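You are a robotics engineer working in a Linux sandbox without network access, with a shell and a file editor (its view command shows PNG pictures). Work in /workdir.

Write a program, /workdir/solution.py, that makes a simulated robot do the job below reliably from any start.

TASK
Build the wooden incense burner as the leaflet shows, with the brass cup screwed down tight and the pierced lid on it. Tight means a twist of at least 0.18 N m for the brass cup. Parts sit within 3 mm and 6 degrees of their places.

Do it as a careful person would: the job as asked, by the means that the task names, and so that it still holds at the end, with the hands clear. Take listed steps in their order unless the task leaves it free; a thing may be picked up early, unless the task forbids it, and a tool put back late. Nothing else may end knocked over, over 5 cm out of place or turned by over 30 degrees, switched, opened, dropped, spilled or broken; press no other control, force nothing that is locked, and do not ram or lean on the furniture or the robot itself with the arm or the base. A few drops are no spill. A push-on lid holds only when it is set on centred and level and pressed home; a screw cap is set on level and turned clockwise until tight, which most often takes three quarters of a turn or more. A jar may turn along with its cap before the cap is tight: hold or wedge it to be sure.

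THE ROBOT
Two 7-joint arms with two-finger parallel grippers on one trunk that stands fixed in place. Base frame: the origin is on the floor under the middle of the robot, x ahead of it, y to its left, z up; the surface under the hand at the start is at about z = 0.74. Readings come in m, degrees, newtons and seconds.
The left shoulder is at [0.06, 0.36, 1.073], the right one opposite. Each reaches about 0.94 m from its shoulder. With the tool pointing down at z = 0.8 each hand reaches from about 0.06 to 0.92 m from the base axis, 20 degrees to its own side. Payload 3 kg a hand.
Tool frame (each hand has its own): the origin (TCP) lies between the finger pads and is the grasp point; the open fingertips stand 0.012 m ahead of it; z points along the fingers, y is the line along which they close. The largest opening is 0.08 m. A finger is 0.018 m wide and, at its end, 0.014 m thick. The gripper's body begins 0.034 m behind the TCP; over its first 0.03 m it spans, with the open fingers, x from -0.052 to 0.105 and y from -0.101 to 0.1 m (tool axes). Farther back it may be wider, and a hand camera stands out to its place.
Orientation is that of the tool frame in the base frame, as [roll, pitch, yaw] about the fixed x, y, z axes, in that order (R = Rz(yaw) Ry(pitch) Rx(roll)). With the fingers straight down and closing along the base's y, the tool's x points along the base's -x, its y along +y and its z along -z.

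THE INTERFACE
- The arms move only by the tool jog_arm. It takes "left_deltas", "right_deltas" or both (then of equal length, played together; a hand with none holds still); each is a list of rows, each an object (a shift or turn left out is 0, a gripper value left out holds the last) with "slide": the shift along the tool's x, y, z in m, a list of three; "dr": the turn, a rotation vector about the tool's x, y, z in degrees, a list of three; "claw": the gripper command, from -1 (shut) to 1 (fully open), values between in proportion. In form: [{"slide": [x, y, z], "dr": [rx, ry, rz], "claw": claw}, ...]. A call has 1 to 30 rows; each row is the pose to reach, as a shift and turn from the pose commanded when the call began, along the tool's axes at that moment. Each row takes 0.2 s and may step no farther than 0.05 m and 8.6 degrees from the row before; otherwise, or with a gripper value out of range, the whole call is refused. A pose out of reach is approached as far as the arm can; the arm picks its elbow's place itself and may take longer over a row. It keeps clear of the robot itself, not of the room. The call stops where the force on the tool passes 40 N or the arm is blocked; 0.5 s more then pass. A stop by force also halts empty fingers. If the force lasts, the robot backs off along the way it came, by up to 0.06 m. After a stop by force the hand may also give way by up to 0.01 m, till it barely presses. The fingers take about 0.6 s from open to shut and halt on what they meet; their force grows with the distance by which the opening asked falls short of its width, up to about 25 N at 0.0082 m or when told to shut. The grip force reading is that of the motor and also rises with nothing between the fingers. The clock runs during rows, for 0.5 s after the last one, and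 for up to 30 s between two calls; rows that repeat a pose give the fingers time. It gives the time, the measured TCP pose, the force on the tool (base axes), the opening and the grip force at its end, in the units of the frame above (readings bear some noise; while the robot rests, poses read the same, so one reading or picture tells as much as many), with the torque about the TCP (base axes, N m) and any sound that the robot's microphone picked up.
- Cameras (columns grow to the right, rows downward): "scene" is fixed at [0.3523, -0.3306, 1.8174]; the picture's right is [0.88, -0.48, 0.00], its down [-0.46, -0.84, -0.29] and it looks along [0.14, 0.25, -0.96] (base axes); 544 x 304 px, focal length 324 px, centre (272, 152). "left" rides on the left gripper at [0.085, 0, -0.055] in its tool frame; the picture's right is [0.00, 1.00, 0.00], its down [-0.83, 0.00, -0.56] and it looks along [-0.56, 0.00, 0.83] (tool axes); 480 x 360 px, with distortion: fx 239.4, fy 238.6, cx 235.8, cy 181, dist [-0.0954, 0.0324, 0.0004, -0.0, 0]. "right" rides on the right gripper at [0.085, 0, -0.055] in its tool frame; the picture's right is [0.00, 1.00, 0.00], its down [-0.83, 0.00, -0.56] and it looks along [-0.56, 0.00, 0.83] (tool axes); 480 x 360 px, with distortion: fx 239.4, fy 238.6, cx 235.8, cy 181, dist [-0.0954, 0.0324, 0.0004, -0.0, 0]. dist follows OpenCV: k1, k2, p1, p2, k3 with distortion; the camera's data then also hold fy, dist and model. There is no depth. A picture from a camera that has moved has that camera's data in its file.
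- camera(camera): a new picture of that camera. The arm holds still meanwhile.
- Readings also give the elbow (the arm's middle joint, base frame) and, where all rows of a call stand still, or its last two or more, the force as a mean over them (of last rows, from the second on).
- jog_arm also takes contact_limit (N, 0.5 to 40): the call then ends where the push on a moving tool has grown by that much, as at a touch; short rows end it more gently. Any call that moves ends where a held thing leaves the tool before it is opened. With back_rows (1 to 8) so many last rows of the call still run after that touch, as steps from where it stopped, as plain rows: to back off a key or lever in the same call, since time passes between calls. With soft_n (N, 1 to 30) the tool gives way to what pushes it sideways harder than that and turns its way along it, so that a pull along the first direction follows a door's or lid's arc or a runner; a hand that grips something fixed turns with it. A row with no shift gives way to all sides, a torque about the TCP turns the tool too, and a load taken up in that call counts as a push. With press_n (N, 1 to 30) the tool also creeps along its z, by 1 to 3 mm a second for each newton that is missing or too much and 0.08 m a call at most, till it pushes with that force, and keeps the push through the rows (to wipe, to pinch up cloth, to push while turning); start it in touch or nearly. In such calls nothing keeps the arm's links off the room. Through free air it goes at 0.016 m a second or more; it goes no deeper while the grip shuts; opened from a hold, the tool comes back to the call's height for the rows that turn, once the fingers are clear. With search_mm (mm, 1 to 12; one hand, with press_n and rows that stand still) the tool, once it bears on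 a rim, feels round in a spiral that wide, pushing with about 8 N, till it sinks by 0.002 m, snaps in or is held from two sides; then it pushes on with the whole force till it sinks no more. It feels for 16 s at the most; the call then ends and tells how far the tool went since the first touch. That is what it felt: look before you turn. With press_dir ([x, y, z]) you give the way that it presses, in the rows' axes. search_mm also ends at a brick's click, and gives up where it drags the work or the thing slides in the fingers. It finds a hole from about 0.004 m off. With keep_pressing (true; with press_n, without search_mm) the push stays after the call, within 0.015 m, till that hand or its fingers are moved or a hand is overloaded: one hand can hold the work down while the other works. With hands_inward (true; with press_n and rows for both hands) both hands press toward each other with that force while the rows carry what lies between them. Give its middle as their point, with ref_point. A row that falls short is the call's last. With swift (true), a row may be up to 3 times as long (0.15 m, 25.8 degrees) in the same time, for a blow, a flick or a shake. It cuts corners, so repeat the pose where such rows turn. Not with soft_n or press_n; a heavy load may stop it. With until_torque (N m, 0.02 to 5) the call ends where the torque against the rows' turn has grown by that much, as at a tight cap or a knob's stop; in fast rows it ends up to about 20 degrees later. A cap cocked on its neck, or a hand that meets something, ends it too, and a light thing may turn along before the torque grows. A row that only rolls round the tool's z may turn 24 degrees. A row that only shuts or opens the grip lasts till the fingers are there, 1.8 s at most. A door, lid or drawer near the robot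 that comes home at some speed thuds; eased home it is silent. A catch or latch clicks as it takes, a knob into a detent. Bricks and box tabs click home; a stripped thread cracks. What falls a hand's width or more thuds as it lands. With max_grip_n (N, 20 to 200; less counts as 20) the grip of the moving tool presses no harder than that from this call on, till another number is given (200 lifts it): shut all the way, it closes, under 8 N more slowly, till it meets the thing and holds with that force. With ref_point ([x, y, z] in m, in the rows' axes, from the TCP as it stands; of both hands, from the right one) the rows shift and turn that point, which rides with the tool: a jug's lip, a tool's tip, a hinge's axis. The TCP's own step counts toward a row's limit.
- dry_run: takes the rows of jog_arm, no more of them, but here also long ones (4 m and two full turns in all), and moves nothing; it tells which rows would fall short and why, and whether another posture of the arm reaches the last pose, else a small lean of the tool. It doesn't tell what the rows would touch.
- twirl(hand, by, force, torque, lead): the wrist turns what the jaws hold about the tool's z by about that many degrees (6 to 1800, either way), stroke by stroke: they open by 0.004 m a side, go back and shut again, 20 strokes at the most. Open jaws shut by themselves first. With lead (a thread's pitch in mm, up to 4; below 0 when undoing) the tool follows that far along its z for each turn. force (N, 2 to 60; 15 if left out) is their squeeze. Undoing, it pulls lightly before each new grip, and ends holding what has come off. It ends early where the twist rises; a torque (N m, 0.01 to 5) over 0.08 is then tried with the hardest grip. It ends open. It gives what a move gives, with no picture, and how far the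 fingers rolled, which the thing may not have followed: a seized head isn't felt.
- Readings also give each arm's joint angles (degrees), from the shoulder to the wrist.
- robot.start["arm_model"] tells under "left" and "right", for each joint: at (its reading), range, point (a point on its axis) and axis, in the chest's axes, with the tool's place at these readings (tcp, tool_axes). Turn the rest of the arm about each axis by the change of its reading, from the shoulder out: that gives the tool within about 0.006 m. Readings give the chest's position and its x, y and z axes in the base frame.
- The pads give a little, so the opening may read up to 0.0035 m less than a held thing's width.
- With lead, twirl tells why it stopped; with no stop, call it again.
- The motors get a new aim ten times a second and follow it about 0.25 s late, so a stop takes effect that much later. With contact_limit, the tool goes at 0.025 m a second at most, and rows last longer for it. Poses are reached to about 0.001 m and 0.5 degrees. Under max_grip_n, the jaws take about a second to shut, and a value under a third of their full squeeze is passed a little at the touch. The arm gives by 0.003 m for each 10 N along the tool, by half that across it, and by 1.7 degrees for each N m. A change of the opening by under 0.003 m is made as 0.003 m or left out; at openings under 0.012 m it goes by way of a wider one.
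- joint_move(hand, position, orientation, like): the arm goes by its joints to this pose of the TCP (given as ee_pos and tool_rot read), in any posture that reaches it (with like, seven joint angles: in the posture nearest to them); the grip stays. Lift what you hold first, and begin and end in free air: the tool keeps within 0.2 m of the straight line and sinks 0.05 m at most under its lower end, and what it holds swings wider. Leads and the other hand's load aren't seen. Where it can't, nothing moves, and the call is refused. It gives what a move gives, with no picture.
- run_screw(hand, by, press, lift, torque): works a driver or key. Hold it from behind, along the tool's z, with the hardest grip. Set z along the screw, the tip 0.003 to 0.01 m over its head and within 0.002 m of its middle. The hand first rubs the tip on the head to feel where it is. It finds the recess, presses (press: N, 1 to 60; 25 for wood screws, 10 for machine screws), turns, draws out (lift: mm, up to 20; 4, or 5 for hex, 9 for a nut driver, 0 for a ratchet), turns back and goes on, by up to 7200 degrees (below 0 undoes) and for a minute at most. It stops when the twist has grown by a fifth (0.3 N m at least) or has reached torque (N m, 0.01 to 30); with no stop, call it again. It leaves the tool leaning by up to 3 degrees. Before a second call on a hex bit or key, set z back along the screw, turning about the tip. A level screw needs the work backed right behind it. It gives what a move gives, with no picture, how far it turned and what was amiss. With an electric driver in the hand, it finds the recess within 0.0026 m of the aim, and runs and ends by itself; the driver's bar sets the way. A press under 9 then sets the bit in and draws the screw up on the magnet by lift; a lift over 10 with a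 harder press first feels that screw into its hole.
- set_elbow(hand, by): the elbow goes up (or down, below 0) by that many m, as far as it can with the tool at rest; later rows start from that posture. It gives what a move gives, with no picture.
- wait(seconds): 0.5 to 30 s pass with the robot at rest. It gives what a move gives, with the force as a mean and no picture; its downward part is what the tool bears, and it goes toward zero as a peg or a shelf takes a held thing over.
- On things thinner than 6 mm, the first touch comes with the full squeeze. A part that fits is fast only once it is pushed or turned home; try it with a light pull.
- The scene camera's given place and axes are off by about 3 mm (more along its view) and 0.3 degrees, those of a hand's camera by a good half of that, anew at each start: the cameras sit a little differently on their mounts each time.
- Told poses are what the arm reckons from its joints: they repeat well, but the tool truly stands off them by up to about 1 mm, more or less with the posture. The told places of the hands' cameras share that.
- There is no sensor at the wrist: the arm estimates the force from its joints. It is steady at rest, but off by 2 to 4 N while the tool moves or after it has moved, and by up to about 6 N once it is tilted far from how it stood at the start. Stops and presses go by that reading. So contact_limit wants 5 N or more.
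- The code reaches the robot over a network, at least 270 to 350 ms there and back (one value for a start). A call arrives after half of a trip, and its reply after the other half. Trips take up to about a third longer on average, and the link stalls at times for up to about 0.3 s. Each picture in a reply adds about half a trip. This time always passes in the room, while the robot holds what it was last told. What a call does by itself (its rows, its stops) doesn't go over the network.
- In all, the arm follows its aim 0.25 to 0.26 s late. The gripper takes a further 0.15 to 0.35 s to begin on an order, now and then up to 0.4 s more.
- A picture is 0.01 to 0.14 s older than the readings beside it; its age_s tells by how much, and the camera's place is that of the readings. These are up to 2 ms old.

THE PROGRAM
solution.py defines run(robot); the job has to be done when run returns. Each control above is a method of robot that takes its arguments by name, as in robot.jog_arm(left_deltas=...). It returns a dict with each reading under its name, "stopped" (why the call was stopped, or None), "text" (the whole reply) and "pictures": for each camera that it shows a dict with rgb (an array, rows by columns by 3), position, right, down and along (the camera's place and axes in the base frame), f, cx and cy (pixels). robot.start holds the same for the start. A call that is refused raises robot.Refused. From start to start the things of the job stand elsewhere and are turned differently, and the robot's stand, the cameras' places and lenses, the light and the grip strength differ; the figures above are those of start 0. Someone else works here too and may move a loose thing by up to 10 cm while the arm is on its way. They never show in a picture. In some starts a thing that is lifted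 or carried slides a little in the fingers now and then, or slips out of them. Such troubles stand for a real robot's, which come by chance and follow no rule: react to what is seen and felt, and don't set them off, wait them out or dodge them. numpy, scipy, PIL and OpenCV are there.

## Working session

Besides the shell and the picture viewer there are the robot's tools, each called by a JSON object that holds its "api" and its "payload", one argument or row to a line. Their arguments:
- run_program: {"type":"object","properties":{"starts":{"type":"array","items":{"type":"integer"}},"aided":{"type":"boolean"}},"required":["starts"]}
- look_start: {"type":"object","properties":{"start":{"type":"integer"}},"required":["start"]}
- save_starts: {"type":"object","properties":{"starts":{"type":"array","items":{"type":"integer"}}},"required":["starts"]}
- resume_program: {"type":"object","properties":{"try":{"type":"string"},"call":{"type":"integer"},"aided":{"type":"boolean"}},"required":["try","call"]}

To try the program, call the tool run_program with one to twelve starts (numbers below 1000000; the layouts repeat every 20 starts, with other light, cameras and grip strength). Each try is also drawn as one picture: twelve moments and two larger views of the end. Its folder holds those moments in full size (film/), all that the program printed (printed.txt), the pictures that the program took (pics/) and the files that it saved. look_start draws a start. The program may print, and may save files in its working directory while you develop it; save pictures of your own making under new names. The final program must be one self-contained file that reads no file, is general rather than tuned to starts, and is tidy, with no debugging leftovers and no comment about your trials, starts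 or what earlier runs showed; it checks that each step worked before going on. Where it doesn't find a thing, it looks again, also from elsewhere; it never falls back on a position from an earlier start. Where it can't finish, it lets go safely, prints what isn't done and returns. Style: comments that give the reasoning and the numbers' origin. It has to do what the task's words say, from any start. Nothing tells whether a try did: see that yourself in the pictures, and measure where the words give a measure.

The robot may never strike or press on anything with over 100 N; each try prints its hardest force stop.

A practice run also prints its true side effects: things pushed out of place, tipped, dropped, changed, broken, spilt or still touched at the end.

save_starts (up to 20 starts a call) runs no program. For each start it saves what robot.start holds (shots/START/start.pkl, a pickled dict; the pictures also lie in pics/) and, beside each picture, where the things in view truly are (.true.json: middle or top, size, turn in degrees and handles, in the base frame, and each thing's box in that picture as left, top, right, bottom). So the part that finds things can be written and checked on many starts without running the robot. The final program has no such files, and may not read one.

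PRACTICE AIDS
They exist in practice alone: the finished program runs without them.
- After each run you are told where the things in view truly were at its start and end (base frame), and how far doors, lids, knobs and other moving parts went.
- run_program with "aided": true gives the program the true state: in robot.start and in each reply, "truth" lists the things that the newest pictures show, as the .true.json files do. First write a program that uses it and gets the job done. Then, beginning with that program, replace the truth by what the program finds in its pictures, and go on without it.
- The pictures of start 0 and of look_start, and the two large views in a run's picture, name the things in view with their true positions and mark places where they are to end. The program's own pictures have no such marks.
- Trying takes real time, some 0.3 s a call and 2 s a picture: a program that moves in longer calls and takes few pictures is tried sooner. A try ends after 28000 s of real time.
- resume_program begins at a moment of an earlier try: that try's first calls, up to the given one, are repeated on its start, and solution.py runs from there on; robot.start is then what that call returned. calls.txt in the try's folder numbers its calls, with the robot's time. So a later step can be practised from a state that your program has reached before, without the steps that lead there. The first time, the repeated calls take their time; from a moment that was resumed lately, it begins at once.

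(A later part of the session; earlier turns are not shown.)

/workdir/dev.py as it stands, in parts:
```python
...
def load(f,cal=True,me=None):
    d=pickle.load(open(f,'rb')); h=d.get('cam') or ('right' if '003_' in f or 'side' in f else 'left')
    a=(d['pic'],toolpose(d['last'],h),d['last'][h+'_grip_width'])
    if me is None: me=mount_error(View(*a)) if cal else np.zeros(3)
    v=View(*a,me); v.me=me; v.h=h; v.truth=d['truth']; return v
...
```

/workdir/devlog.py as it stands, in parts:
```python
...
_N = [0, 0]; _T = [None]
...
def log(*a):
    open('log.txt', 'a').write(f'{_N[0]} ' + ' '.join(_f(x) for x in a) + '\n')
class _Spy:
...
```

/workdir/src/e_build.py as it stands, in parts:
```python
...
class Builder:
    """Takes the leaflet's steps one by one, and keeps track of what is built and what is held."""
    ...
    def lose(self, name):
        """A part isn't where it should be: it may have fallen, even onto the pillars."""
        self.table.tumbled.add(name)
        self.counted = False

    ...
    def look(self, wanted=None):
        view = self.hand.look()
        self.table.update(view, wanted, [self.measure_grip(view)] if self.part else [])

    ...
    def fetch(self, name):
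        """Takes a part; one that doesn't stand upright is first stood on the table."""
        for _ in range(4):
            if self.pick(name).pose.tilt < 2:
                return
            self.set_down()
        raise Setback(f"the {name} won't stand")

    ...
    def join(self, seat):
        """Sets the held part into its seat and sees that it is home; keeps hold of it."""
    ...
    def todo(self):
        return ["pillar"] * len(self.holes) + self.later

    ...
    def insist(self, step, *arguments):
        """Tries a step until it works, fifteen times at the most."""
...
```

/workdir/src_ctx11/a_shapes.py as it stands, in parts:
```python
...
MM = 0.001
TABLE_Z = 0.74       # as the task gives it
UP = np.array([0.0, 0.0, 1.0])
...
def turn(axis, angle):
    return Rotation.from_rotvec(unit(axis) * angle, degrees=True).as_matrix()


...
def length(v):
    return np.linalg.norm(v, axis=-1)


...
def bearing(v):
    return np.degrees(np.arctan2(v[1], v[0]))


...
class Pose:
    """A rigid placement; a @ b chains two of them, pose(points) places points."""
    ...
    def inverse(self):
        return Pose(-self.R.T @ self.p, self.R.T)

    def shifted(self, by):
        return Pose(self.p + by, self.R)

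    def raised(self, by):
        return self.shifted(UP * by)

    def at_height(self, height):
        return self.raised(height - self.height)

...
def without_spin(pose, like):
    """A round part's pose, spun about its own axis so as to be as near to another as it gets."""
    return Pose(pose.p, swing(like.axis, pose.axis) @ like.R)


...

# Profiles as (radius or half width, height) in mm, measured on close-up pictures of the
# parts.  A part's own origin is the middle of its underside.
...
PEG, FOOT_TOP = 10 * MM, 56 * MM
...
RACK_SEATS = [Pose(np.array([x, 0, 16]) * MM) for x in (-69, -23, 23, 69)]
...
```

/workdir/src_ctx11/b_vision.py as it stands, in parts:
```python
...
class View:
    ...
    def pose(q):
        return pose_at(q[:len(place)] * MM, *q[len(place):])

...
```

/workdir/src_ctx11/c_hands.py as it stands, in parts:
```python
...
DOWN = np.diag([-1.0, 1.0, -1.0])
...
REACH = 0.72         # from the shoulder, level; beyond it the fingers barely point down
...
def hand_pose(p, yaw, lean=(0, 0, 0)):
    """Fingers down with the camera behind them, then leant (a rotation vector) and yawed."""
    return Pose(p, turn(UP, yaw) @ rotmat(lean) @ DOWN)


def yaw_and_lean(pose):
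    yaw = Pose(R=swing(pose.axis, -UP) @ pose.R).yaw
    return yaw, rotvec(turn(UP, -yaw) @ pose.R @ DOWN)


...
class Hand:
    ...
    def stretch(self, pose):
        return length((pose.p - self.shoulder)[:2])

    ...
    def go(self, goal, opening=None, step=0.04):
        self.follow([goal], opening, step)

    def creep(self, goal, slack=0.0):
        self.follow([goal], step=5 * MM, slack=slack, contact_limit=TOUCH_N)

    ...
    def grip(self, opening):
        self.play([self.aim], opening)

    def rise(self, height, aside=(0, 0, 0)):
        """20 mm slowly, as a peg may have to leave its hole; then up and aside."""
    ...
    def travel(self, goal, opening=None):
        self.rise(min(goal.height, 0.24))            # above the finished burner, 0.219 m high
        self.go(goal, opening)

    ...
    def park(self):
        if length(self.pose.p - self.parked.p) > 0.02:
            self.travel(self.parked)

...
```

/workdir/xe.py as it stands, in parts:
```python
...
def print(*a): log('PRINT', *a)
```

{"api": "run_program", "payload": {
  "starts": [0,1,2,3,4,6,7,8,9,10,16,18],
  "aided": true
}}

```text
start 0: the program ran to its end; ended at 120 s after 66 calls; force stops 0; side effects: none; picture: runs/097_start0/film.png
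truly, at the start (base frame, m): burner foot middle [0.532, -0.096, 0.806], turned 93.0 degrees; brass pillar middle [0.559, 0.22, 0.791], turned -124.0 degrees; brass pillar middle [0.533, 0.182, 0.791], turned -124.0 degrees; brass pillar middle [0.508, 0.144, 0.791], turned -124.0 degrees; brass pillar middle [0.482, 0.106, 0.791], turned -124.0 degrees; burner crown middle [0.663, -0.283, 0.77], turned -142.0 degrees; pierced lid middle [0.436, -0.282, 0.766], turned -97.0 degrees; brass cup middle [0.577, -0.483, 0.766], turned 106.0 degrees; pillar rack middle [0.52, 0.163, 0.753], turned -124.0 degrees; leaflet middle [0.872, 0.051, 0.873], turned -85.0 degrees
truly, at the end (base frame, m): burner foot middle [0.532, -0.096, 0.806], turned 93.0 degrees; brass pillar middle [0.449, 0.354, 0.749], turned -158.0 degrees; brass pillar middle [0.351, 0.187, 0.749], turned -96.0 degrees; brass pillar middle [0.377, -0.006, 0.749], turned 154.0 degrees; brass pillar middle [0.365, 0.278, 0.749], turned -158.0 degrees; burner crown middle [0.663, -0.283, 0.77], turned -142.0 degrees; pierced lid middle [0.436, -0.282, 0.766], turned -97.0 degrees; brass cup middle [0.577, -0.483, 0.766], turned 106.0 degrees; pillar rack middle [0.52, 0.163, 0.753], turned -124.0 degrees

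start 1: the program ran to its end; ended at 112 s after 66 calls; force stops 0; side effects: none; picture: runs/097_start1/film.png
truly, at the start (base frame, m): burner foot middle [0.652, 0.058, 0.806], turned 19.0 degrees; brass pillar middle [0.536, 0.351, 0.791], turned -80.0 degrees; brass pillar middle [0.544, 0.306, 0.791], turned -80.0 degrees; brass pillar middle [0.552, 0.261, 0.791], turned -80.0 degrees; brass pillar middle [0.56, 0.215, 0.791], turned -80.0 degrees; burner crown middle [0.593, -0.21, 0.77], turned -70.0 degrees; pierced lid middle [0.636, -0.336, 0.766], turned -69.0 degrees; brass cup middle [0.637, -0.423, 0.766], turned -58.0 degrees; pillar rack middle [0.548, 0.283, 0.753], turned -80.0 degrees
truly, at the end (base frame, m): burner foot middle [0.652, 0.058, 0.806], turned 19.0 degrees; brass pillar middle [0.393, 0.235, 0.749], turned -51.0 degrees; brass pillar middle [0.399, 0.182, 0.749], turned -37.0 degrees; brass pillar middle [0.311, 0.234, 0.749], turned 134.0 degrees; brass pillar middle [0.467, 0.023, 0.749], turned -45.0 degrees; burner crown middle [0.593, -0.21, 0.77], turned -70.0 degrees; pierced lid middle [0.636, -0.336, 0.766], turned -69.0 degrees; brass cup middle [0.637, -0.423, 0.766], turned -58.0 degrees; pillar rack middle [0.548, 0.283, 0.753], turned -80.0 degrees

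start 2: the program ran to its end; ended at 122 s after 66 calls; force stops 0; side effects: none; picture: runs/097_start2/film.png
truly, at the start (base frame, m): burner foot middle [0.642, 0.001, 0.806], turned 160.0 degrees; brass pillar middle [0.639, 0.33, 0.791], turned -99.0 degrees; brass pillar middle [0.632, 0.284, 0.791], turned -99.0 degrees; brass pillar middle [0.624, 0.239, 0.791], turned -99.0 degrees; brass pillar middle [0.617, 0.193, 0.791], turned -99.0 degrees; burner crown middle [0.388, -0.008, 0.77], turned 9.0 degrees; pierced lid middle [0.628, -0.382, 0.766], turned -83.0 degrees; brass cup middle [0.64, -0.239, 0.766], turned -143.0 degrees; pillar rack middle [0.628, 0.261, 0.753], turned -99.0 degrees; leaflet middle [0.874, -0.093, 0.873], turned -90.0 degrees
truly, at the end (base frame, m): burner foot middle [0.642, 0.001, 0.806], turned 160.0 degrees; brass pillar middle [0.468, 0.234, 0.749], turned -54.0 degrees; brass pillar middle [0.57, 0.182, 0.749], turned 179.0 degrees; brass pillar middle [0.455, 0.336, 0.749], turned -122.0 degrees; brass pillar middle [0.444, 0.142, 0.749], turned -96.0 degrees; burner crown middle [0.388, -0.008, 0.77], turned 9.0 degrees; pierced lid middle [0.628, -0.382, 0.766], turned -83.0 degrees; brass cup middle [0.64, -0.239, 0.766], turned -143.0 degrees; pillar rack middle [0.628, 0.261, 0.753], turned -99.0 degrees

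start 3: the program ran to its end; ended at 115 s after 64 calls; force stops 0; side effects: none; picture: runs/097_start3/film.png
truly, at the start (base frame, m): burner foot middle [0.53, -0.019, 0.806], turned 80.0 degrees; brass pillar middle [0.677, 0.256, 0.791], turned -97.0 degrees; brass pillar middle [0.671, 0.21, 0.791], turned -97.0 degrees; brass pillar middle [0.665, 0.165, 0.791], turned -97.0 degrees; brass pillar middle [0.659, 0.119, 0.791], turned -97.0 degrees; burner crown middle [0.596, -0.209, 0.77], turned 45.0 degrees; pierced lid middle [0.74, -0.434, 0.766], turned -55.0 degrees; brass cup middle [0.599, -0.346, 0.766], turned -167.0 degrees; pillar rack middle [0.668, 0.188, 0.753], turned -97.0 degrees
truly, at the end (base frame, m): burner foot middle [0.53, -0.02, 0.806], turned 80.0 degrees; brass pillar middle [0.616, 0.101, 0.748], turned 167.0 degrees; brass pillar middle [0.473, 0.111, 0.749], turned 116.0 degrees; brass pillar middle [0.419, 0.277, 0.749], turned -68.0 degrees; brass pillar middle [0.68, -0.053, 0.749], turned -159.0 degrees; burner crown middle [0.596, -0.209, 0.77], turned 45.0 degrees; pierced lid middle [0.74, -0.434, 0.766], turned -55.0 degrees; brass cup middle [0.599, -0.346, 0.766], turned -167.0 degrees; pillar rack middle [0.668, 0.188, 0.753], turned -97.0 degrees

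start 4: the program ran to its end; ended at 119 s after 66 calls; force stops 0; side effects: none; picture: runs/097_start4/film.png
truly, at the start (base frame, m): burner foot middle [0.627, 0.072, 0.806], turned 21.0 degrees; brass pillar middle [0.532, 0.339, 0.791], turned -82.0 degrees; brass pillar middle [0.538, 0.294, 0.791], turned -82.0 degrees; brass pillar middle [0.545, 0.248, 0.791], turned -82.0 degrees; brass pillar middle [0.552, 0.203, 0.791], turned -82.0 degrees; burner crown middle [0.649, -0.152, 0.77], turned 97.0 degrees; pierced lid middle [0.402, -0.091, 0.766], turned 109.0 degrees; brass cup middle [0.654, -0.32, 0.766], turned -40.0 degrees; pillar rack middle [0.542, 0.271, 0.753], turned -82.0 degrees; leaflet middle [0.899, 0.028, 0.873], turned -87.0 degrees
truly, at the end (base frame, m): burner foot middle [0.627, 0.072, 0.806], turned 21.0 degrees; brass pillar middle [0.383, 0.229, 0.749], turned -56.0 degrees; brass pillar middle [0.348, 0.112, 0.749], turned -63.0 degrees; brass pillar middle [0.717, 0.317, 0.749], turned -72.0 degrees; brass pillar middle [0.406, 0.126, 0.749], turned -54.0 degrees; burner crown middle [0.649, -0.152, 0.77], turned 97.0 degrees; pierced lid middle [0.402, -0.091, 0.766], turned 109.0 degrees; brass cup middle [0.654, -0.32, 0.766], turned -40.0 degrees; pillar rack middle [0.542, 0.271, 0.753], turned -82.0 degrees

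start 6: the program ran to its end; ended at 113 s after 64 calls; force stops 0; side effects: none; picture: runs/097_start6/film.png
truly, at the start (base frame, m): burner foot middle [0.489, 0.129, 0.806], turned 159.0 degrees; brass pillar middle [0.643, 0.402, 0.791], turned -91.0 degrees; brass pillar middle [0.642, 0.356, 0.791], turned -91.0 degrees; brass pillar middle [0.641, 0.31, 0.791], turned -91.0 degrees; brass pillar middle [0.64, 0.264, 0.791], turned -91.0 degrees; burner crown middle [0.578, -0.109, 0.77], turned 136.0 degrees; pierced lid middle [0.434, -0.281, 0.766], turned 33.0 degrees; brass cup middle [0.753, -0.148, 0.766], turned -170.0 degrees
truly, at the end (base frame, m): burner foot middle [0.489, 0.129, 0.806], turned 159.0 degrees; brass pillar middle [0.482, 0.336, 0.749], turned -66.0 degrees; brass pillar middle [0.684, 0.098, 0.749], turned -164.0 degrees; burner crown middle [0.578, -0.109, 0.77], turned 136.0 degrees; pierced lid middle [0.434, -0.281, 0.766], turned 33.0 degrees; brass cup middle [0.753, -0.148, 0.766], turned -170.0 degrees; pillar rack middle [0.642, 0.333, 0.753], turned -91.0 degrees

start 7: the program ran to its end; ended at 119 s after 66 calls; force stops 0; side effects: none; picture: runs/097_start7/film.png
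truly, at the start (base frame, m): burner foot middle [0.531, 0.045, 0.806], turned 3.0 degrees; brass pillar middle [0.685, 0.344, 0.791], turned -98.0 degrees; brass pillar middle [0.679, 0.299, 0.791], turned -98.0 degrees; brass pillar middle [0.673, 0.253, 0.791], turned -98.0 degrees; brass pillar middle [0.667, 0.208, 0.791], turned -98.0 degrees; burner crown middle [0.573, -0.17, 0.77], turned 145.0 degrees; pierced lid middle [0.792, -0.332, 0.766], turned 12.0 degrees; brass cup middle [0.708, -0.193, 0.766], turned 121.0 degrees; pillar rack middle [0.676, 0.276, 0.753], turned -98.0 degrees; leaflet middle [0.899, -0.041, 0.873], turned -91.0 degrees
truly, at the end (base frame, m): burner foot middle [0.531, 0.045, 0.806], turned 3.0 degrees; brass pillar middle [0.778, 0.487, 0.749], turned -48.0 degrees; brass pillar middle [0.537, 0.145, 0.749], turned 156.0 degrees; brass pillar middle [0.502, 0.328, 0.749], turned -122.0 degrees; brass pillar middle [0.482, 0.231, 0.749], turned -104.0 degrees; burner crown middle [0.573, -0.17, 0.77], turned 145.0 degrees; pierced lid middle [0.792, -0.332, 0.766], turned 12.0 degrees; brass cup middle [0.708, -0.193, 0.766], turned 121.0 degrees; pillar rack middle [0.676, 0.276, 0.753], turned -98.0 degrees

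start 8: the program ran to its end; ended at 152 s after 80 calls; force stops 0; side effects: none; picture: runs/097_start8/film.png
truly, at the start (base frame, m): burner foot middle [0.675, -0.105, 0.806], turned 79.0 degrees; brass pillar middle [0.649, 0.149, 0.791], turned -125.0 degrees; brass pillar middle [0.623, 0.112, 0.791], turned -125.0 degrees; brass pillar middle [0.596, 0.074, 0.791], turned -125.0 degrees; brass pillar middle [0.57, 0.036, 0.791], turned -125.0 degrees; burner crown middle [0.434, -0.174, 0.77], turned 124.0 degrees; pierced lid middle [0.557, -0.491, 0.766], turned -58.0 degrees; brass cup middle [0.706, -0.266, 0.766], turned -131.0 degrees; pillar rack middle [0.609, 0.093, 0.753], turned -125.0 degrees
truly, at the end (base frame, m): burner foot middle [0.675, -0.105, 0.806], turned 79.0 degrees; brass pillar middle [0.527, 0.26, 0.749], turned -151.0 degrees; brass pillar middle [0.44, 0.093, 0.749], turned -79.0 degrees; brass pillar middle [0.455, 0.168, 0.749], turned -147.0 degrees; brass pillar middle [0.397, 0.069, 0.749], turned -105.0 degrees; burner crown middle [0.434, -0.174, 0.77], turned 124.0 degrees; pierced lid middle [0.557, -0.491, 0.766], turned -58.0 degrees; brass cup middle [0.706, -0.266, 0.766], turned -131.0 degrees; pillar rack middle [0.609, 0.093, 0.753], turned -125.0 degrees

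start 9: the program ran to its end; ended at 120 s after 70 calls; force stops 0; side effects: none; picture: runs/097_start9/film.png
truly, at the start (base frame, m): burner foot middle [0.383, -0.058, 0.806], turned -105.0 degrees; brass pillar middle [0.553, 0.338, 0.791], turned -82.0 degrees; brass pillar middle [0.559, 0.292, 0.791], turned -82.0 degrees; brass pillar middle [0.566, 0.247, 0.791], turned -82.0 degrees; brass pillar middle [0.572, 0.201, 0.791], turned -82.0 degrees; burner crown middle [0.607, -0.112, 0.77], turned -75.0 degrees; pierced lid middle [0.616, -0.365, 0.766], turned 155.0 degrees; brass cup middle [0.524, -0.257, 0.766], turned -77.0 degrees; pillar rack middle [0.562, 0.269, 0.753], turned -82.0 degrees; leaflet middle [0.811, -0.033, 0.873], turned -85.0 degrees
truly, at the end (base frame, m): burner foot middle [0.383, -0.058, 0.806], turned -105.0 degrees; brass pillar middle [0.566, 0.503, 0.749], turned -21.0 degrees; brass pillar middle [0.794, 0.293, 0.749], turned -98.0 degrees; brass pillar middle [0.402, 0.103, 0.749], turned -36.0 degrees; brass pillar middle [0.394, 0.249, 0.749], turned 85.0 degrees; burner crown middle [0.607, -0.112, 0.77], turned -75.0 degrees; pierced lid middle [0.616, -0.365, 0.766], turned 155.0 degrees; brass cup middle [0.524, -0.257, 0.766], turned -77.0 degrees; pillar rack middle [0.562, 0.269, 0.753], turned -82.0 degrees; clay pot middle [0.91, 0.52, 0.786], turned -90.0 degrees

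start 10: the program ran to its end; ended at 120 s after 66 calls; force stops 0; side effects: none; picture: runs/097_start10/film.png
truly, at the start (base frame, m): burner foot middle [0.519, -0.16, 0.806], turned -48.0 degrees; brass pillar middle [0.594, 0.19, 0.791], turned -82.0 degrees; brass pillar middle [0.6, 0.144, 0.791], turned -82.0 degrees; brass pillar middle [0.606, 0.099, 0.791], turned -82.0 degrees; brass pillar middle [0.613, 0.053, 0.791], turned -82.0 degrees; burner crown middle [0.452, 0.139, 0.77], turned 57.0 degrees; pierced lid middle [0.778, -0.317, 0.766], turned 156.0 degrees; brass cup middle [0.4, -0.318, 0.766], turned -20.0 degrees; pillar rack middle [0.603, 0.121, 0.753], turned -82.0 degrees; leaflet middle [0.836, -0.022, 0.873], turned -84.0 degrees
truly, at the end (base frame, m): burner foot middle [0.519, -0.16, 0.806], turned -48.0 degrees; brass pillar middle [0.48, 0.314, 0.749], turned -156.0 degrees; brass pillar middle [0.549, 0.388, 0.749], turned -8.0 degrees; brass pillar middle [0.439, 0.341, 0.749], turned 28.0 degrees; brass pillar middle [0.352, -0.041, 0.749], turned -62.0 degrees; burner crown middle [0.452, 0.139, 0.77], turned 57.0 degrees; pierced lid middle [0.778, -0.317, 0.766], turned 156.0 degrees; brass cup middle [0.4, -0.318, 0.766], turned -20.0 degrees; pillar rack middle [0.603, 0.121, 0.753], turned -82.0 degrees

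start 16: the program ran to its end; ended at 134 s after 78 calls; force stops 0; side effects: none; picture: runs/097_start16/film.png
truly, at the start (base frame, m): burner foot middle [0.505, 0.09, 0.806], turned -174.0 degrees; brass pillar middle [0.576, 0.354, 0.791], turned -72.0 degrees; brass pillar middle [0.591, 0.311, 0.791], turned -72.0 degrees; brass pillar middle [0.605, 0.267, 0.791], turned -72.0 degrees; brass pillar middle [0.619, 0.223, 0.791], turned -72.0 degrees; burner crown middle [0.39, -0.187, 0.77], turned 70.0 degrees; pierced lid middle [0.543, -0.247, 0.766], turned -97.0 degrees; brass cup middle [0.675, -0.245, 0.766], turned -13.0 degrees; pillar rack middle [0.598, 0.289, 0.753], turned -72.0 degrees; leaflet middle [0.84, 0.084, 0.873], turned -88.0 degrees
truly, at the end (base frame, m): burner foot middle [0.505, 0.09, 0.806], turned -174.0 degrees; brass pillar middle [0.509, 0.487, 0.749], turned 3.0 degrees; brass pillar middle [0.713, 0.506, 0.749], turned -42.0 degrees; brass pillar middle [0.442, 0.273, 0.749], turned -107.0 degrees; burner crown middle [0.39, -0.187, 0.77], turned 70.0 degrees; pierced lid middle [0.543, -0.247, 0.766], turned -97.0 degrees; brass cup middle [0.675, -0.245, 0.766], turned -13.0 degrees; pillar rack middle [0.597, 0.289, 0.753], turned -72.0 degrees

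start 18: the program ran to its end; ended at 112 s after 64 calls; force stops 0; side effects: none; picture: runs/097_start18/film.png
truly, at the start (base frame, m): burner foot middle [0.406, 0.093, 0.806], turned -2.0 degrees; brass pillar middle [0.436, 0.354, 0.791], turned -78.0 degrees; brass pillar middle [0.446, 0.309, 0.791], turned -78.0 degrees; brass pillar middle [0.456, 0.264, 0.791], turned -78.0 degrees; brass pillar middle [0.465, 0.219, 0.791], turned -78.0 degrees; burner crown middle [0.341, -0.087, 0.77], turned -161.0 degrees; pierced lid middle [0.545, -0.252, 0.766], turned -105.0 degrees; brass cup middle [0.595, -0.003, 0.766], turned 48.0 degrees; pillar rack middle [0.451, 0.286, 0.753], turned -78.0 degrees
truly, at the end (base frame, m): burner foot middle [0.406, 0.093, 0.806], turned -2.0 degrees; brass pillar middle [0.449, 0.487, 0.749], turned -34.0 degrees; brass pillar middle [0.594, 0.496, 0.749], turned -51.0 degrees; brass pillar middle [0.641, 0.406, 0.749], turned -59.0 degrees; brass pillar middle [0.624, 0.263, 0.749], turned -85.0 degrees; burner crown middle [0.341, -0.087, 0.77], turned -161.0 degrees; pierced lid middle [0.545, -0.252, 0.766], turned -105.0 degrees; brass cup middle [0.595, -0.003, 0.766], turned 48.0 degrees; pillar rack middle [0.451, 0.286, 0.753], turned -78.0 degrees
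```

```bash
cd /workdir; cat > t63.py <<'E'
import sys,glob,numpy as np
D={}
for r in sys.argv[1:]:
    for f in glob.glob(f'runs/{r}_*/drops.txt'):
        for l in open(f):
            t=eval(l)
            if t[0]<0: print(f,t); continue
            D.setdefault(t[0],[]).append((999 if t[1] is None else round(t[1]*100), 's' if t[2] and abs(t[2]-.775)<.002 else ''))
for h in sorted(D): print(h,len(D[h]),' '.join(f'{a}{b}' for a,b in sorted(D[h])))
E
python t63.py 097
```

```text
0.02 20 3 3 3 3 3 3 3 3 3 3 3 3 4 4 4 5 5 6 7 7
0.04 16 2 3 3 4 4 4 4 5 5 5 6 6 6 6 13 22
0.08 12 4 5 5 5 6 6 6 7 7 7 8 10
```

```bash
cd /workdir && grep -n "^FOOT_TOP\|^PEG" src/a_shapes.py; sed -n '/^FOOT_TOP\|^PEG/,$p' src/a_shapes.py | head -80
```

```text
238:PEG, FOOT_TOP = 10 * MM, 56 * MM
PEG, FOOT_TOP = 10 * MM, 56 * MM
PILLAR_SEATS = [Pose(np.array([28 * x, 28 * y, 46]) * MM)
                for x, y in ((1, 1), (-1, 1), (-1, -1), (1, -1))]
SEATS = {"crown": Pose(UP * 106 * MM), "cup": Pose(UP * 125 * MM), "lid": Pose(UP * 166 * MM)}
SCREWED_DOWN = Pose(UP * 121 * MM)
RACK_SEATS = [Pose(np.array([x, 0, 16]) * MM) for x in (-69, -23, 23, 69)]
END_OVER_END = Pose(UP * 70 * MM, turn([1, 0, 0], 180))      # a pillar is the same both ways up


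def make_shapes():
    foot = squared(FOOT_PROFILE) + turned(ROD_PROFILE, OTHER)
    for seat in PILLAR_SEATS:
        foot += mouth(seat.raised(PEG).p)
    crown = squared(CROWN_PROFILE) + mouth(UP * CROWN_PROFILE[-1][1] * MM)
    (_, low, inner), (_, high, outer) = HORN_PROFILE
    horn = loft([oblong(half, half, z, centre) for half, z, centre in
                 [(0, low, inner), *HORN_PROFILE, (0, high, outer)]], BRASS)
    for yaw in (0, 90, 180, 270):
        crown += horn.placed(Pose(R=turn(UP, yaw)))
    # Fingers are kept clear of edges, so the rack's wide top gets some.
    rings = closed([(30, 0), (30, 26), (20, 26), (10, 26), (1, 26)])
    rack = loft([oblong(70 + half, half, z) for half, z in rings], GREY)
    # Where pillars come and go, the model only knows that they may hide something.
    ghost = turned(PILLAR_PROFILE, OTHER)
    ghost = Shape(ghost.quads, ghost.stuff, ghost.edges[:0], ghost.sides[:0], ghost.sharp[:0])
    return {"foot": foot, "uncounted foot": sum(map(ghost.placed, PILLAR_SEATS), foot),
            "foot's top": squared([(40, 56), (40, 57)]),
            "bare rack": rack, "rack": sum(map(ghost.placed, RACK_SEATS), rack),
            "pillar": turned(PILLAR_PROFILE, bend=37), "crown": crown,
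            "cup": turned(CUP_PROFILE), "lid": turned(LID_PROFILE)}


SHAPES = make_shapes()


class Thing:
    """A shape at a pose; score tells how well the last picture agreed with it (0 to 1)."""

    def __init__(self, shape, pose, score=0.0):
        self.shape, self.pose, self.score = shape, pose, score

    @property
    def middle(self):
        return self.pose(self.shape.middle)
```

```bash
cd /workdir && grep -n -A2 "^FOOT_PROFILE\|^PILLAR_PROFILE" src/a_shapes.py; cat > xf.py <<'E'

def run(robot):
    spy = _Spy(robot); b = Builder(spy); b.insist(b.survey)
    rng = np.random.default_rng(int(robot.start['pictures']['left']['rgb'].sum()))
    P = {}; seat = []
    def truth(cams):
        out = []
        for cam in cams:
            for t in spy.camera(camera=cam)['truth']:
                n = t['name'].split()[-1]; c = np.array(t['centre'])
                if n == 'pillar':
                    if all(length(c - k) > .003 for k in out): out.append(c)
                else: P[n] = Pose([*c[:2], TABLE_Z], turn(UP, t['yaw']))
        return out
    def allfour():
        now = truth(['scene'])
        if len(now) < N[0]:
            b.hand.park(); now += [c for c in truth(['scene', 'left', 'right']) if all(length(c - k) > .003 for k in now)]
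        return now
    N = [4]; before = [allfour()]
    def record(kind, s, *par):
        b.lose('pillar'); b.part = None; b.hand.rise(.3); b.hand.grip(.08); b.look()
        now = allfour(); new = [c for c in now if all(length(c - k) > .003 for k in before[0])]
        open('drops.txt', 'a').write(repr((kind, [round(float(p) / MM) for p in par], len(now) - len(before[0]), [(round(float(length((c - s)[:2])) * 100), float(c[2])) for c in new], _N[0])) + '\n')
        before[0] = now; N[0] = max(len(now), 1) if len(now) == len(before[0]) else 4
    def drop():
        b.table.sought = {'burner', 'rack', *b.todo()}
        try:
            if not b.part: b.fetch('pillar')
            hand = b.hand; b.grip = without_spin(b.grip, Pose(R=DOWN)); lean = yaw_and_lean(b.grip.inverse())[1]
            def at(p, yaw):
                t = hand_pose(p, yaw, lean); return t.shifted(t.p - t(b.grip.p))
            rack, foot = P['rack'], P['foot']
            free = [s for s in RACK_SEATS if all(length((rack(s.p) - c)[:2]) > .04 or length((c - b.taken(b.grip.p))[:2]) < .005 for c in before[0])]
            if rng.random() < .5 and free and hand.stretch(rack) < REACH:
                d, h = rng.uniform(0, 38) * MM, rng.choice([10, 25, 40]) * MM
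                n = rack.R[:, 1] * -np.sign(rack.R[0, 1]); s = rack(free[rng.integers(len(free))].p) + n * d + UP * (h + PEG)
                kind, par, yaw = 'R', (d, h), bearing(-n) + 35 * hand.side
            else:
                e, w, h = rng.uniform(30, 66) * MM, rng.uniform(-45, 45) * MM, rng.choice([66, 80]) * MM
                n = max([turn(UP, a) @ foot.R[:, 0] for a in (0, 90, 180, 270)], key=lambda v: v @ (hand.shoulder - foot.p))
                s = foot.p + n * e + np.cross(UP, n) * w + UP * h
                kind, par, yaw = 'F', (e, h, w), bearing(-n)
            hand.travel(at(s, yaw).at_height(.22)); hand.go(at(s, yaw).raised(.03)); hand.creep(at(s, yaw))
        except Setback as ex:
            if 'slipped' in str(ex) and b.part == 'pillar':
                s = b.hand.pose(b.grip.p); record('N', s, *P['rack'].inverse()(s), *P['foot'].inverse()(s)[:2], (b.hand.pose @ b.grip).tilt * MM)
                return
            raise
        hand.grip(hand.width + .008); record(kind, s, *par)
    for _ in range(16):
        if _N[0] > 1100 or not b.insist(drop): break
def print(*a): log('PRINT', *a)
E
./build.sh xf.py
```

```text
223:FOOT_PROFILE = [(58, 0), (58, 11.7), (53.5, 11.7), (41.7, 34.3), (41.7, 56)]
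224-ROD_PROFILE = [(2.7, 56), (2.7, 131)]
225-CROWN_PROFILE = [(41.8, 0), (41.8, 15.5), (53.2, 43.4), (46.8, 43.4), (36.2, 15.5)]
--
227:PILLAR_PROFILE = [(3, 0), (4, 1.8), (4, 10), (8.5, 10), (8.5, 13), (4.5, 17), (7.8, 28),
228-                  (7.8, 42), (4.5, 53), (8.5, 57), (8.5, 60), (4, 60), (4, 68.2), (3, 70)]
229-CUP_PROFILE = [(17.9, 0), (17.9, 3.4), (9.8, 7), (9.8, 14), (24.8, 21), (26.5, 28.3), (26.5, 52.7),
2214 solution.py
```

{"api": "run_program", "payload": {
  "starts": [0,1,3,4,8,10,12,13,14,19],
  "aided": true
}}

```text
start 0: the program crashed; ended at 26 s after 16 calls; force stops 0; side effects: burner pillar is still touched; picture: runs/098_start0/film.png
truly, at the start (base frame, m): burner foot middle [0.532, -0.096, 0.806], turned 93.0 degrees; brass pillar middle [0.559, 0.22, 0.791], turned -124.0 degrees; brass pillar middle [0.533, 0.182, 0.791], turned -124.0 degrees; brass pillar middle [0.508, 0.144, 0.791], turned -124.0 degrees; brass pillar middle [0.482, 0.106, 0.791], turned -124.0 degrees; burner crown middle [0.663, -0.283, 0.77], turned -142.0 degrees; pierced lid middle [0.436, -0.282, 0.766], turned -97.0 degrees; brass cup middle [0.577, -0.483, 0.766], turned 106.0 degrees; pillar rack middle [0.52, 0.163, 0.753], turned -124.0 degrees; leaflet middle [0.872, 0.051, 0.873], turned -85.0 degrees
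truly, at the end (base frame, m): burner foot middle [0.532, -0.096, 0.806], turned 93.0 degrees; brass pillar middle [0.559, 0.22, 0.791], turned -124.0 degrees; brass pillar middle [0.533, 0.182, 0.791], turned -124.0 degrees; brass pillar middle [0.508, 0.144, 0.791], turned -124.0 degrees; brass pillar middle [0.422, 0.105, 0.854], turned -124.0 degrees; burner crown middle [0.663, -0.283, 0.77], turned -142.0 degrees; pierced lid middle [0.436, -0.282, 0.766], turned -97.0 degrees; brass cup middle [0.577, -0.483, 0.766], turned 106.0 degrees; pillar rack middle [0.52, 0.163, 0.753], turned -124.0 degrees; leaflet middle [0.872, 0.051, 0.873], turned -85.0 degrees
Traceback (most recent call last):
  File "solution.py", line 2213, in run
    if _N[0] > 1100 or not b.insist(drop): break
                           ~~~~~~~~^^^^^^
  File "solution.py", line 2095, in insist
    step(*arguments)
    ~~~~^^^^^^^^^^^^
  File "solution.py", line 2194, in drop
    rack, foot = P['rack'], P['foot']
                 ~^^^^^^^^
KeyError: 'rack'

start 1: the program ran to its end; ended at 1789 s after 870 calls; force stops 0; side effects: none; picture: runs/098_start1/film.png
truly, at the start (base frame, m): burner foot middle [0.652, 0.058, 0.806], turned 19.0 degrees; brass pillar middle [0.536, 0.351, 0.791], turned -80.0 degrees; brass pillar middle [0.544, 0.306, 0.791], turned -80.0 degrees; brass pillar middle [0.552, 0.261, 0.791], turned -80.0 degrees; brass pillar middle [0.56, 0.215, 0.791], turned -80.0 degrees; burner crown middle [0.593, -0.21, 0.77], turned -70.0 degrees; pierced lid middle [0.636, -0.336, 0.766], turned -69.0 degrees; brass cup middle [0.637, -0.423, 0.766], turned -58.0 degrees; pillar rack middle [0.548, 0.283, 0.753], turned -80.0 degrees
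truly, at the end (base frame, m): burner foot middle [0.654, 0.058, 0.806], turned 19.0 degrees; brass pillar middle [0.536, 0.352, 0.791], turned -80.0 degrees; brass pillar middle [0.429, 0.187, 0.749], turned 11.0 degrees; brass pillar middle [0.604, 0.228, 0.762], turned 91.0 degrees; brass pillar middle [0.534, 0.303, 0.801], turned 61.0 degrees; burner crown middle [0.593, -0.21, 0.77], turned -70.0 degrees; pierced lid middle [0.636, -0.336, 0.766], turned -69.0 degrees; brass cup middle [0.637, -0.423, 0.766], turned -58.0 degrees; pillar rack middle [0.548, 0.285, 0.753], turned -80.0 degrees; leaflet middle [0.859, 0.093, 0.873], turned -94.0 degrees

start 3: the program crashed; ended at 27 s after 15 calls; force stops 0; side effects: burner pillar is still touched; picture: runs/098_start3/film.png
truly, at the start (base frame, m): burner foot middle [0.53, -0.019, 0.806], turned 80.0 degrees; brass pillar middle [0.677, 0.256, 0.791], turned -97.0 degrees; brass pillar middle [0.671, 0.21, 0.791], turned -97.0 degrees; brass pillar middle [0.665, 0.165, 0.791], turned -97.0 degrees; brass pillar middle [0.659, 0.119, 0.791], turned -97.0 degrees; burner crown middle [0.596, -0.209, 0.77], turned 45.0 degrees; pierced lid middle [0.74, -0.434, 0.766], turned -55.0 degrees; brass cup middle [0.599, -0.346, 0.766], turned -167.0 degrees; pillar rack middle [0.668, 0.188, 0.753], turned -97.0 degrees
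truly, at the end (base frame, m): burner foot middle [0.53, -0.019, 0.806], turned 80.0 degrees; brass pillar middle [0.677, 0.256, 0.791], turned -97.0 degrees; brass pillar middle [0.671, 0.21, 0.791], turned -97.0 degrees; brass pillar middle [0.665, 0.165, 0.791], turned -97.0 degrees; brass pillar middle [0.599, 0.12, 0.855], turned -97.0 degrees; burner crown middle [0.596, -0.209, 0.77], turned 45.0 degrees; pierced lid middle [0.74, -0.434, 0.766], turned -55.0 degrees; brass cup middle [0.599, -0.346, 0.766], turned -167.0 degrees; pillar rack middle [0.668, 0.188, 0.753], turned -97.0 degrees; leaflet middle [0.914, -0.02, 0.873], turned -87.0 degrees
Traceback (most recent call last):
  File "solution.py", line 2213, in run
    if _N[0] > 1100 or not b.insist(drop): break
                           ~~~~~~~~^^^^^^
  File "solution.py", line 2095, in insist
    step(*arguments)
    ~~~~^^^^^^^^^^^^
  File "solution.py", line 2194, in drop
    rack, foot = P['rack'], P['foot']
                 ~^^^^^^^^
KeyError: 'rack'

start 4: the program ran to its end; ended at 1819 s after 845 calls; force stops 0; side effects: none; picture: runs/098_start4/film.png
truly, at the start (base frame, m): burner foot middle [0.627, 0.072, 0.806], turned 21.0 degrees; brass pillar middle [0.532, 0.339, 0.791], turned -82.0 degrees; brass pillar middle [0.538, 0.294, 0.791], turned -82.0 degrees; brass pillar middle [0.545, 0.248, 0.791], turned -82.0 degrees; brass pillar middle [0.552, 0.203, 0.791], turned -82.0 degrees; burner crown middle [0.649, -0.152, 0.77], turned 97.0 degrees; pierced lid middle [0.402, -0.091, 0.766], turned 109.0 degrees; brass cup middle [0.654, -0.32, 0.766], turned -40.0 degrees; pillar rack middle [0.542, 0.271, 0.753], turned -82.0 degrees; leaflet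 middle [0.899, 0.028, 0.873], turned -87.0 degrees
truly, at the end (base frame, m): burner foot middle [0.628, 0.07, 0.806], turned 21.0 degrees; brass pillar middle [0.531, 0.34, 0.791], turned -82.0 degrees; brass pillar middle [0.538, 0.295, 0.791], turned -82.0 degrees; brass pillar middle [0.545, 0.249, 0.791], turned -82.0 degrees; brass pillar middle [0.785, 0.193, 0.749], turned -177.0 degrees; burner crown middle [0.649, -0.152, 0.77], turned 97.0 degrees; pierced lid middle [0.402, -0.091, 0.766], turned 109.0 degrees; brass cup middle [0.654, -0.32, 0.766], turned -40.0 degrees; pillar rack middle [0.541, 0.272, 0.753], turned -82.0 degrees; leaflet middle [0.899, 0.028, 0.873], turned -87.0 degrees

start 8: the program crashed; ended at 46 s after 26 calls; force stops 0; side effects: burner pillar is still touched; picture: runs/098_start8/film.png
truly, at the start (base frame, m): burner foot middle [0.675, -0.105, 0.806], turned 79.0 degrees; brass pillar middle [0.649, 0.149, 0.791], turned -125.0 degrees; brass pillar middle [0.623, 0.112, 0.791], turned -125.0 degrees; brass pillar middle [0.596, 0.074, 0.791], turned -125.0 degrees; brass pillar middle [0.57, 0.036, 0.791], turned -125.0 degrees; burner crown middle [0.434, -0.174, 0.77], turned 124.0 degrees; pierced lid middle [0.557, -0.491, 0.766], turned -58.0 degrees; brass cup middle [0.706, -0.266, 0.766], turned -131.0 degrees; pillar rack middle [0.609, 0.093, 0.753], turned -125.0 degrees
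truly, at the end (base frame, m): burner foot middle [0.675, -0.105, 0.806], turned 79.0 degrees; brass pillar middle [0.649, 0.149, 0.791], turned -125.0 degrees; brass pillar middle [0.622, 0.112, 0.791], turned -125.0 degrees; brass pillar middle [0.596, 0.074, 0.791], turned -125.0 degrees; brass pillar middle [0.511, 0.036, 0.855], turned -125.0 degrees; burner crown middle [0.434, -0.174, 0.77], turned 124.0 degrees; pierced lid middle [0.557, -0.491, 0.766], turned -58.0 degrees; brass cup middle [0.706, -0.266, 0.766], turned -131.0 degrees; pillar rack middle [0.609, 0.093, 0.753], turned -125.0 degrees; leaflet middle [0.874, -0.064, 0.873], turned -85.0 degrees
Traceback (most recent call last):
  File "solution.py", line 2213, in run
    if _N[0] > 1100 or not b.insist(drop): break
                           ~~~~~~~~^^^^^^
  File "solution.py", line 2095, in insist
    step(*arguments)
    ~~~~^^^^^^^^^^^^
  File "solution.py", line 2194, in drop
    rack, foot = P['rack'], P['foot']
                 ~^^^^^^^^
KeyError: 'rack'

start 10: the program crashed; ended at 27 s after 16 calls; force stops 0; side effects: burner pillar is still touched; picture: runs/098_start10/film.png
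truly, at the start (base frame, m): burner foot middle [0.519, -0.16, 0.806], turned -48.0 degrees; brass pillar middle [0.594, 0.19, 0.791], turned -82.0 degrees; brass pillar middle [0.6, 0.144, 0.791], turned -82.0 degrees; brass pillar middle [0.606, 0.099, 0.791], turned -82.0 degrees; brass pillar middle [0.613, 0.053, 0.791], turned -82.0 degrees; burner crown middle [0.452, 0.139, 0.77], turned 57.0 degrees; pierced lid middle [0.778, -0.317, 0.766], turned 156.0 degrees; brass cup middle [0.4, -0.318, 0.766], turned -20.0 degrees; pillar rack middle [0.603, 0.121, 0.753], turned -82.0 degrees; leaflet middle [0.836, -0.022, 0.873], turned -84.0 degrees
truly, at the end (base frame, m): burner foot middle [0.519, -0.16, 0.806], turned -48.0 degrees; brass pillar middle [0.594, 0.19, 0.791], turned -82.0 degrees; brass pillar middle [0.6, 0.144, 0.791], turned -82.0 degrees; brass pillar middle [0.606, 0.099, 0.791], turned -82.0 degrees; brass pillar middle [0.552, 0.052, 0.855], turned -82.0 degrees; burner crown middle [0.452, 0.139, 0.77], turned 57.0 degrees; pierced lid middle [0.778, -0.317, 0.766], turned 156.0 degrees; brass cup middle [0.4, -0.318, 0.766], turned -20.0 degrees; pillar rack middle [0.603, 0.121, 0.753], turned -82.0 degrees; leaflet middle [0.836, -0.022, 0.873], turned -84.0 degrees
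Traceback (most recent call last):
  File "solution.py", line 2213, in run
    if _N[0] > 1100 or not b.insist(drop): break
                           ~~~~~~~~^^^^^^
  File "solution.py", line 2095, in insist
    step(*arguments)
    ~~~~^^^^^^^^^^^^
  File "solution.py", line 2194, in drop
    rack, foot = P['rack'], P['foot']
                 ~^^^^^^^^
KeyError: 'rack'

start 12: the program ran to its end; ended at 1601 s after 829 calls; force stops 0; side effects: burner pillar on the floor; picture: runs/098_start12/film.png
truly, at the start (base frame, m): burner foot middle [0.531, 0.079, 0.806], turned 76.0 degrees; brass pillar middle [0.629, 0.347, 0.791], turned -64.0 degrees; brass pillar middle [0.649, 0.305, 0.791], turned -64.0 degrees; brass pillar middle [0.669, 0.264, 0.791], turned -64.0 degrees; brass pillar middle [0.69, 0.223, 0.791], turned -64.0 degrees; burner crown middle [0.53, -0.191, 0.77], turned 127.0 degrees; pierced lid middle [0.659, -0.163, 0.766], turned 169.0 degrees; brass cup middle [0.565, -0.043, 0.766], turned -89.0 degrees; pillar rack middle [0.659, 0.285, 0.753], turned -64.0 degrees
truly, at the end (base frame, m): burner foot middle [0.533, 0.079, 0.806], turned 76.0 degrees; brass pillar middle [0.629, 0.347, 0.791], turned -64.0 degrees; brass pillar middle [0.308, 0.101, 0.749], turned 133.0 degrees; brass pillar middle [-0.073, -0.458, 0.011], turned 65.0 degrees; brass pillar middle [0.268, 0.081, 0.749], turned -34.0 degrees; burner crown middle [0.53, -0.191, 0.77], turned 127.0 degrees; pierced lid middle [0.659, -0.163, 0.766], turned 169.0 degrees; brass cup middle [0.565, -0.043, 0.766], turned -89.0 degrees

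start 13: the program ran to its end; ended at 1664 s after 777 calls; force stops 0; side effects: none; picture: runs/098_start13/film.png
truly, at the start (base frame, m): burner foot middle [0.626, -0.01, 0.806], turned 71.0 degrees; brass pillar middle [0.431, 0.301, 0.791], turned -93.0 degrees; brass pillar middle [0.429, 0.255, 0.791], turned -93.0 degrees; brass pillar middle [0.427, 0.209, 0.791], turned -93.0 degrees; brass pillar middle [0.424, 0.163, 0.791], turned -93.0 degrees; burner crown middle [0.352, -0.086, 0.77], turned 108.0 degrees; pierced lid middle [0.504, -0.255, 0.766], turned -55.0 degrees; brass cup middle [0.285, -0.298, 0.766], turned -46.0 degrees; pillar rack middle [0.428, 0.232, 0.753], turned -93.0 degrees; leaflet middle [0.824, -0.039, 0.873], turned -91.0 degrees
truly, at the end (base frame, m): burner foot middle [0.627, -0.007, 0.806], turned 71.0 degrees; brass pillar middle [0.431, 0.301, 0.791], turned -93.0 degrees; brass pillar middle [0.429, 0.255, 0.791], turned -93.0 degrees; brass pillar middle [0.425, 0.162, 0.791], turned 127.0 degrees; brass pillar middle [0.714, -0.153, 0.748], turned -10.0 degrees; burner crown middle [0.352, -0.086, 0.77], turned 108.0 degrees; pierced lid middle [0.504, -0.255, 0.766], turned -55.0 degrees; brass cup middle [0.285, -0.298, 0.766], turned -46.0 degrees; pillar rack middle [0.428, 0.232, 0.753], turned -93.0 degrees

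start 14: the program ran to its end; ended at 968 s after 454 calls; force stops 0; side effects: none; picture: runs/098_start14/film.png
truly, at the start (base frame, m): burner foot middle [0.618, 0.013, 0.806], turned -13.0 degrees; brass pillar middle [0.633, 0.323, 0.791], turned -103.0 degrees; brass pillar middle [0.622, 0.279, 0.791], turned -103.0 degrees; brass pillar middle [0.611, 0.234, 0.791], turned -103.0 degrees; brass pillar middle [0.601, 0.189, 0.791], turned -103.0 degrees; burner crown middle [0.63, -0.197, 0.77], turned -117.0 degrees; pierced lid middle [0.622, -0.329, 0.766], turned 6.0 degrees; brass cup middle [0.61, -0.415, 0.766], turned 11.0 degrees; pillar rack middle [0.617, 0.256, 0.753], turned -103.0 degrees; leaflet middle [0.902, -0.094, 0.873], turned -96.0 degrees; clay pot middle [0.94, -0.52, 0.786], turned -90.0 degrees
truly, at the end (base frame, m): burner foot middle [0.62, 0.013, 0.806], turned -13.0 degrees; brass pillar middle [0.633, 0.323, 0.791], turned -103.0 degrees; brass pillar middle [0.622, 0.279, 0.791], turned -103.0 degrees; brass pillar middle [0.509, 0.021, 0.749], turned 63.0 degrees; brass pillar middle [0.465, 0.01, 0.749], turned 97.0 degrees; burner crown middle [0.63, -0.197, 0.77], turned -117.0 degrees; pierced lid middle [0.622, -0.329, 0.766], turned 6.0 degrees; brass cup middle [0.61, -0.415, 0.766], turned 11.0 degrees; pillar rack middle [0.617, 0.256, 0.753], turned -103.0 degrees; leaflet middle [0.902, -0.094, 0.873], turned -96.0 degrees

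start 19: the program ran to its end; ended at 1632 s after 761 calls; force stops 0; side effects: none; picture: runs/098_start19/film.png
truly, at the start (base frame, m): burner foot middle [0.616, -0.179, 0.806], turned -78.0 degrees; brass pillar middle [0.54, 0.184, 0.791], turned -68.0 degrees; brass pillar middle [0.558, 0.142, 0.791], turned -68.0 degrees; brass pillar middle [0.575, 0.099, 0.791], turned -68.0 degrees; brass pillar middle [0.592, 0.057, 0.791], turned -68.0 degrees; burner crown middle [0.434, -0.223, 0.77], turned 46.0 degrees; pierced lid middle [0.728, -0.38, 0.766], turned 21.0 degrees; brass cup middle [0.605, -0.299, 0.766], turned 120.0 degrees; pillar rack middle [0.566, 0.121, 0.753], turned -68.0 degrees; leaflet middle [0.858, -0.105, 0.873], turned -86.0 degrees
truly, at the end (base frame, m): burner foot middle [0.601, -0.086, 0.806], turned -79.0 degrees; brass pillar middle [0.435, -0.158, 0.749], turned 56.0 degrees; brass pillar middle [0.5, -0.215, 0.749], turned 16.0 degrees; brass pillar middle [0.501, 0.084, 0.749], turned 84.0 degrees; brass pillar middle [0.646, 0.179, 0.749], turned -66.0 degrees; burner crown middle [0.431, -0.226, 0.77], turned 43.0 degrees; pierced lid middle [0.728, -0.38, 0.766], turned 21.0 degrees; brass cup middle [0.618, -0.357, 0.766], turned 120.0 degrees; pillar rack middle [0.567, 0.121, 0.753], turned -68.0 degrees; leaflet middle [0.858, -0.105, 0.873], turned -86.0 degrees
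```

```bash
cd /workdir; cat > t64.py <<'E'
import sys,glob,numpy as np
D={}
for r in sys.argv[1:]:
    for f in glob.glob(f'runs/{r}_*/drops.txt'):
        for l in open(f):
            k,par,dn,new,c=eval(l)
            res='LOST' if dn<0 else ('/'.join(f"{d}{'' if z<.755 else 's'}" for d,z in new) or '0s')+('+' if dn>0 else '')
            if k=='N': D.setdefault((k,0),[]).append((par,res))
            else: D.setdefault((k,par[1]),[]).append((par[0],res))
for k in sorted(D): print(k,len(D[k]),'  '.join(f'{a}:{b}' for a,b in sorted(D[k])))
E
python t64.py 098
```

```text
('F', 66) 21 31:8  35:0s  36:0s  43:6  43:6  44:9  45:6  47:3  48:5  50:4  51:7  52:9  53:19  54:5/8  56:5  56:8/13  57:8  59:8  64:0s  64:6/9  65:8
('F', 80) 19 30:4s  33:18  33:8  34:10  36:0s  38:6  40:6  40:7s  40:8  44:11  48:4  48:8  50:21  53:6  54:12  55:5s  59:36s/31s/27s/4+  59:4  64:8
('N', 0) 12 [-260, -134, 89, 343, 197, 90]:7  [-104, -187, 88, 190, 138, 90]:2  [-21, -361, 84, 14, 218, 48]:72/8+  [73, -304, 88, -21, 114, 90]:11/15  [134, -54, 46, 19, 282, 90]:3  [155, -297, 164, -80, 56, 0]:LOST  [164, 50, 165, 17, 173, 0]:3  [242, 85, 164, -48, 118, 0]:6  [305, -141, 46, 21, -73, 90]:1  [371, 66, 75, -177, 101, 90]:3  [419, 87, 81, -216, 67, 45]:7  [556, 239, 164, -307, -117, 0]:9
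('R', 10) 11 11:0s  11:0s  12:0s  14:0s  23:0s  27:0s  31:6  31:6  32:3s  34:4  34:6
('R', 25) 4 16:0s  25:0s  38:4  38:LOST
('R', 40) 18 0:5s  1:0s  3:10  4:10  6:5s  9:0s  12:0s  13:8  14:0s  14:12  15:0s  16:0s  18:0s  22:0s  27:0s  30:16  31:4  38:7
```

```bash
cd /workdir && cat > t65.py <<'E'
import json,glob,numpy as np
def tcp(run,n):
    j=json.load(open(glob.glob(f'runs/{run}/pics/{n:03d}_*.json')[0]))
    r,d,a=(np.array(j[k]) for k in ('right','down','along'))
    C=np.array([[0,1,0],[-.829,0,-.559],[-.559,0,.829]])
    R=np.stack([r,d,a],1)@C
    return np.array(j['position'])-R@[.085,0,-.055]
def loc(p,c,yaw):
    a=np.radians(yaw);d=p[:2]-c;return (np.array([d@[np.cos(a),np.sin(a)],d@[-np.sin(a),np.cos(a)]])*1000).round()
for n in (77,80,90): print(719,n,tcp('096_start719',n).round(3),loc(tcp('096_start719',n),[.566,.121],-68))
for n in (100,109): print(712,n,tcp('096_start712',n).round(3),loc(tcp('096_start712',n),[.659,.285],-64))
for n in (134,141): print(712,n,tcp('096_start712',n).round(3),loc(tcp('096_start712',n),[.531,.079],76))
E
python t65.py; grep -H "LOST\|, -1," runs/098_*/drops.txt; grep -H "72" runs/098_*/drops.txt | grep "(72"; grep -c "" runs/098_*/drops.txt; grep -h PRINT runs/098_*/log.txt | cut -d' ' -f3- | sort | uniq -c | sort -rn
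```

```text
719 77 [0.558 0.143 0.925] [-23.   1.]
719 80 [0.559 0.143 0.846] [-23.   1.]
719 90 [0.513 0.142 0.956] [-39. -41.]
712 100 [0.632 0.346 0.845] [-67.   2.]
712 109 [0.569 0.347 0.956] [-95. -53.]
712 134 [0.547 0.213 0.876] [133.  17.]
712 141 [0.516 0.149 0.956] [65. 31.]
runs/098_start12/drops.txt:('N', [155, -297, 164, -80, 56, 0], -1, [], 626)
runs/098_start12/drops.txt:('N', [-21, -361, 84, 14, 218, 48], 1, [(72, 0.011), (8, 0.749)], 809)
runs/098_start1/drops.txt:16
runs/098_start12/drops.txt:16
runs/098_start13/drops.txt:16
runs/098_start14/drops.txt:5
runs/098_start19/drops.txt:16
runs/098_start4/drops.txt:16
     22 Setback: the pillar isn't where it was.
      7 Setback: the pillar isn't where it seemed to be.
      2 Setback: the right hand has met something.
      2 Setback: the left hand didn't reach far enough.
      1 Setback: the cup isn't where it was.
      1 Setback: neither hand had a free way to the pillar.
```

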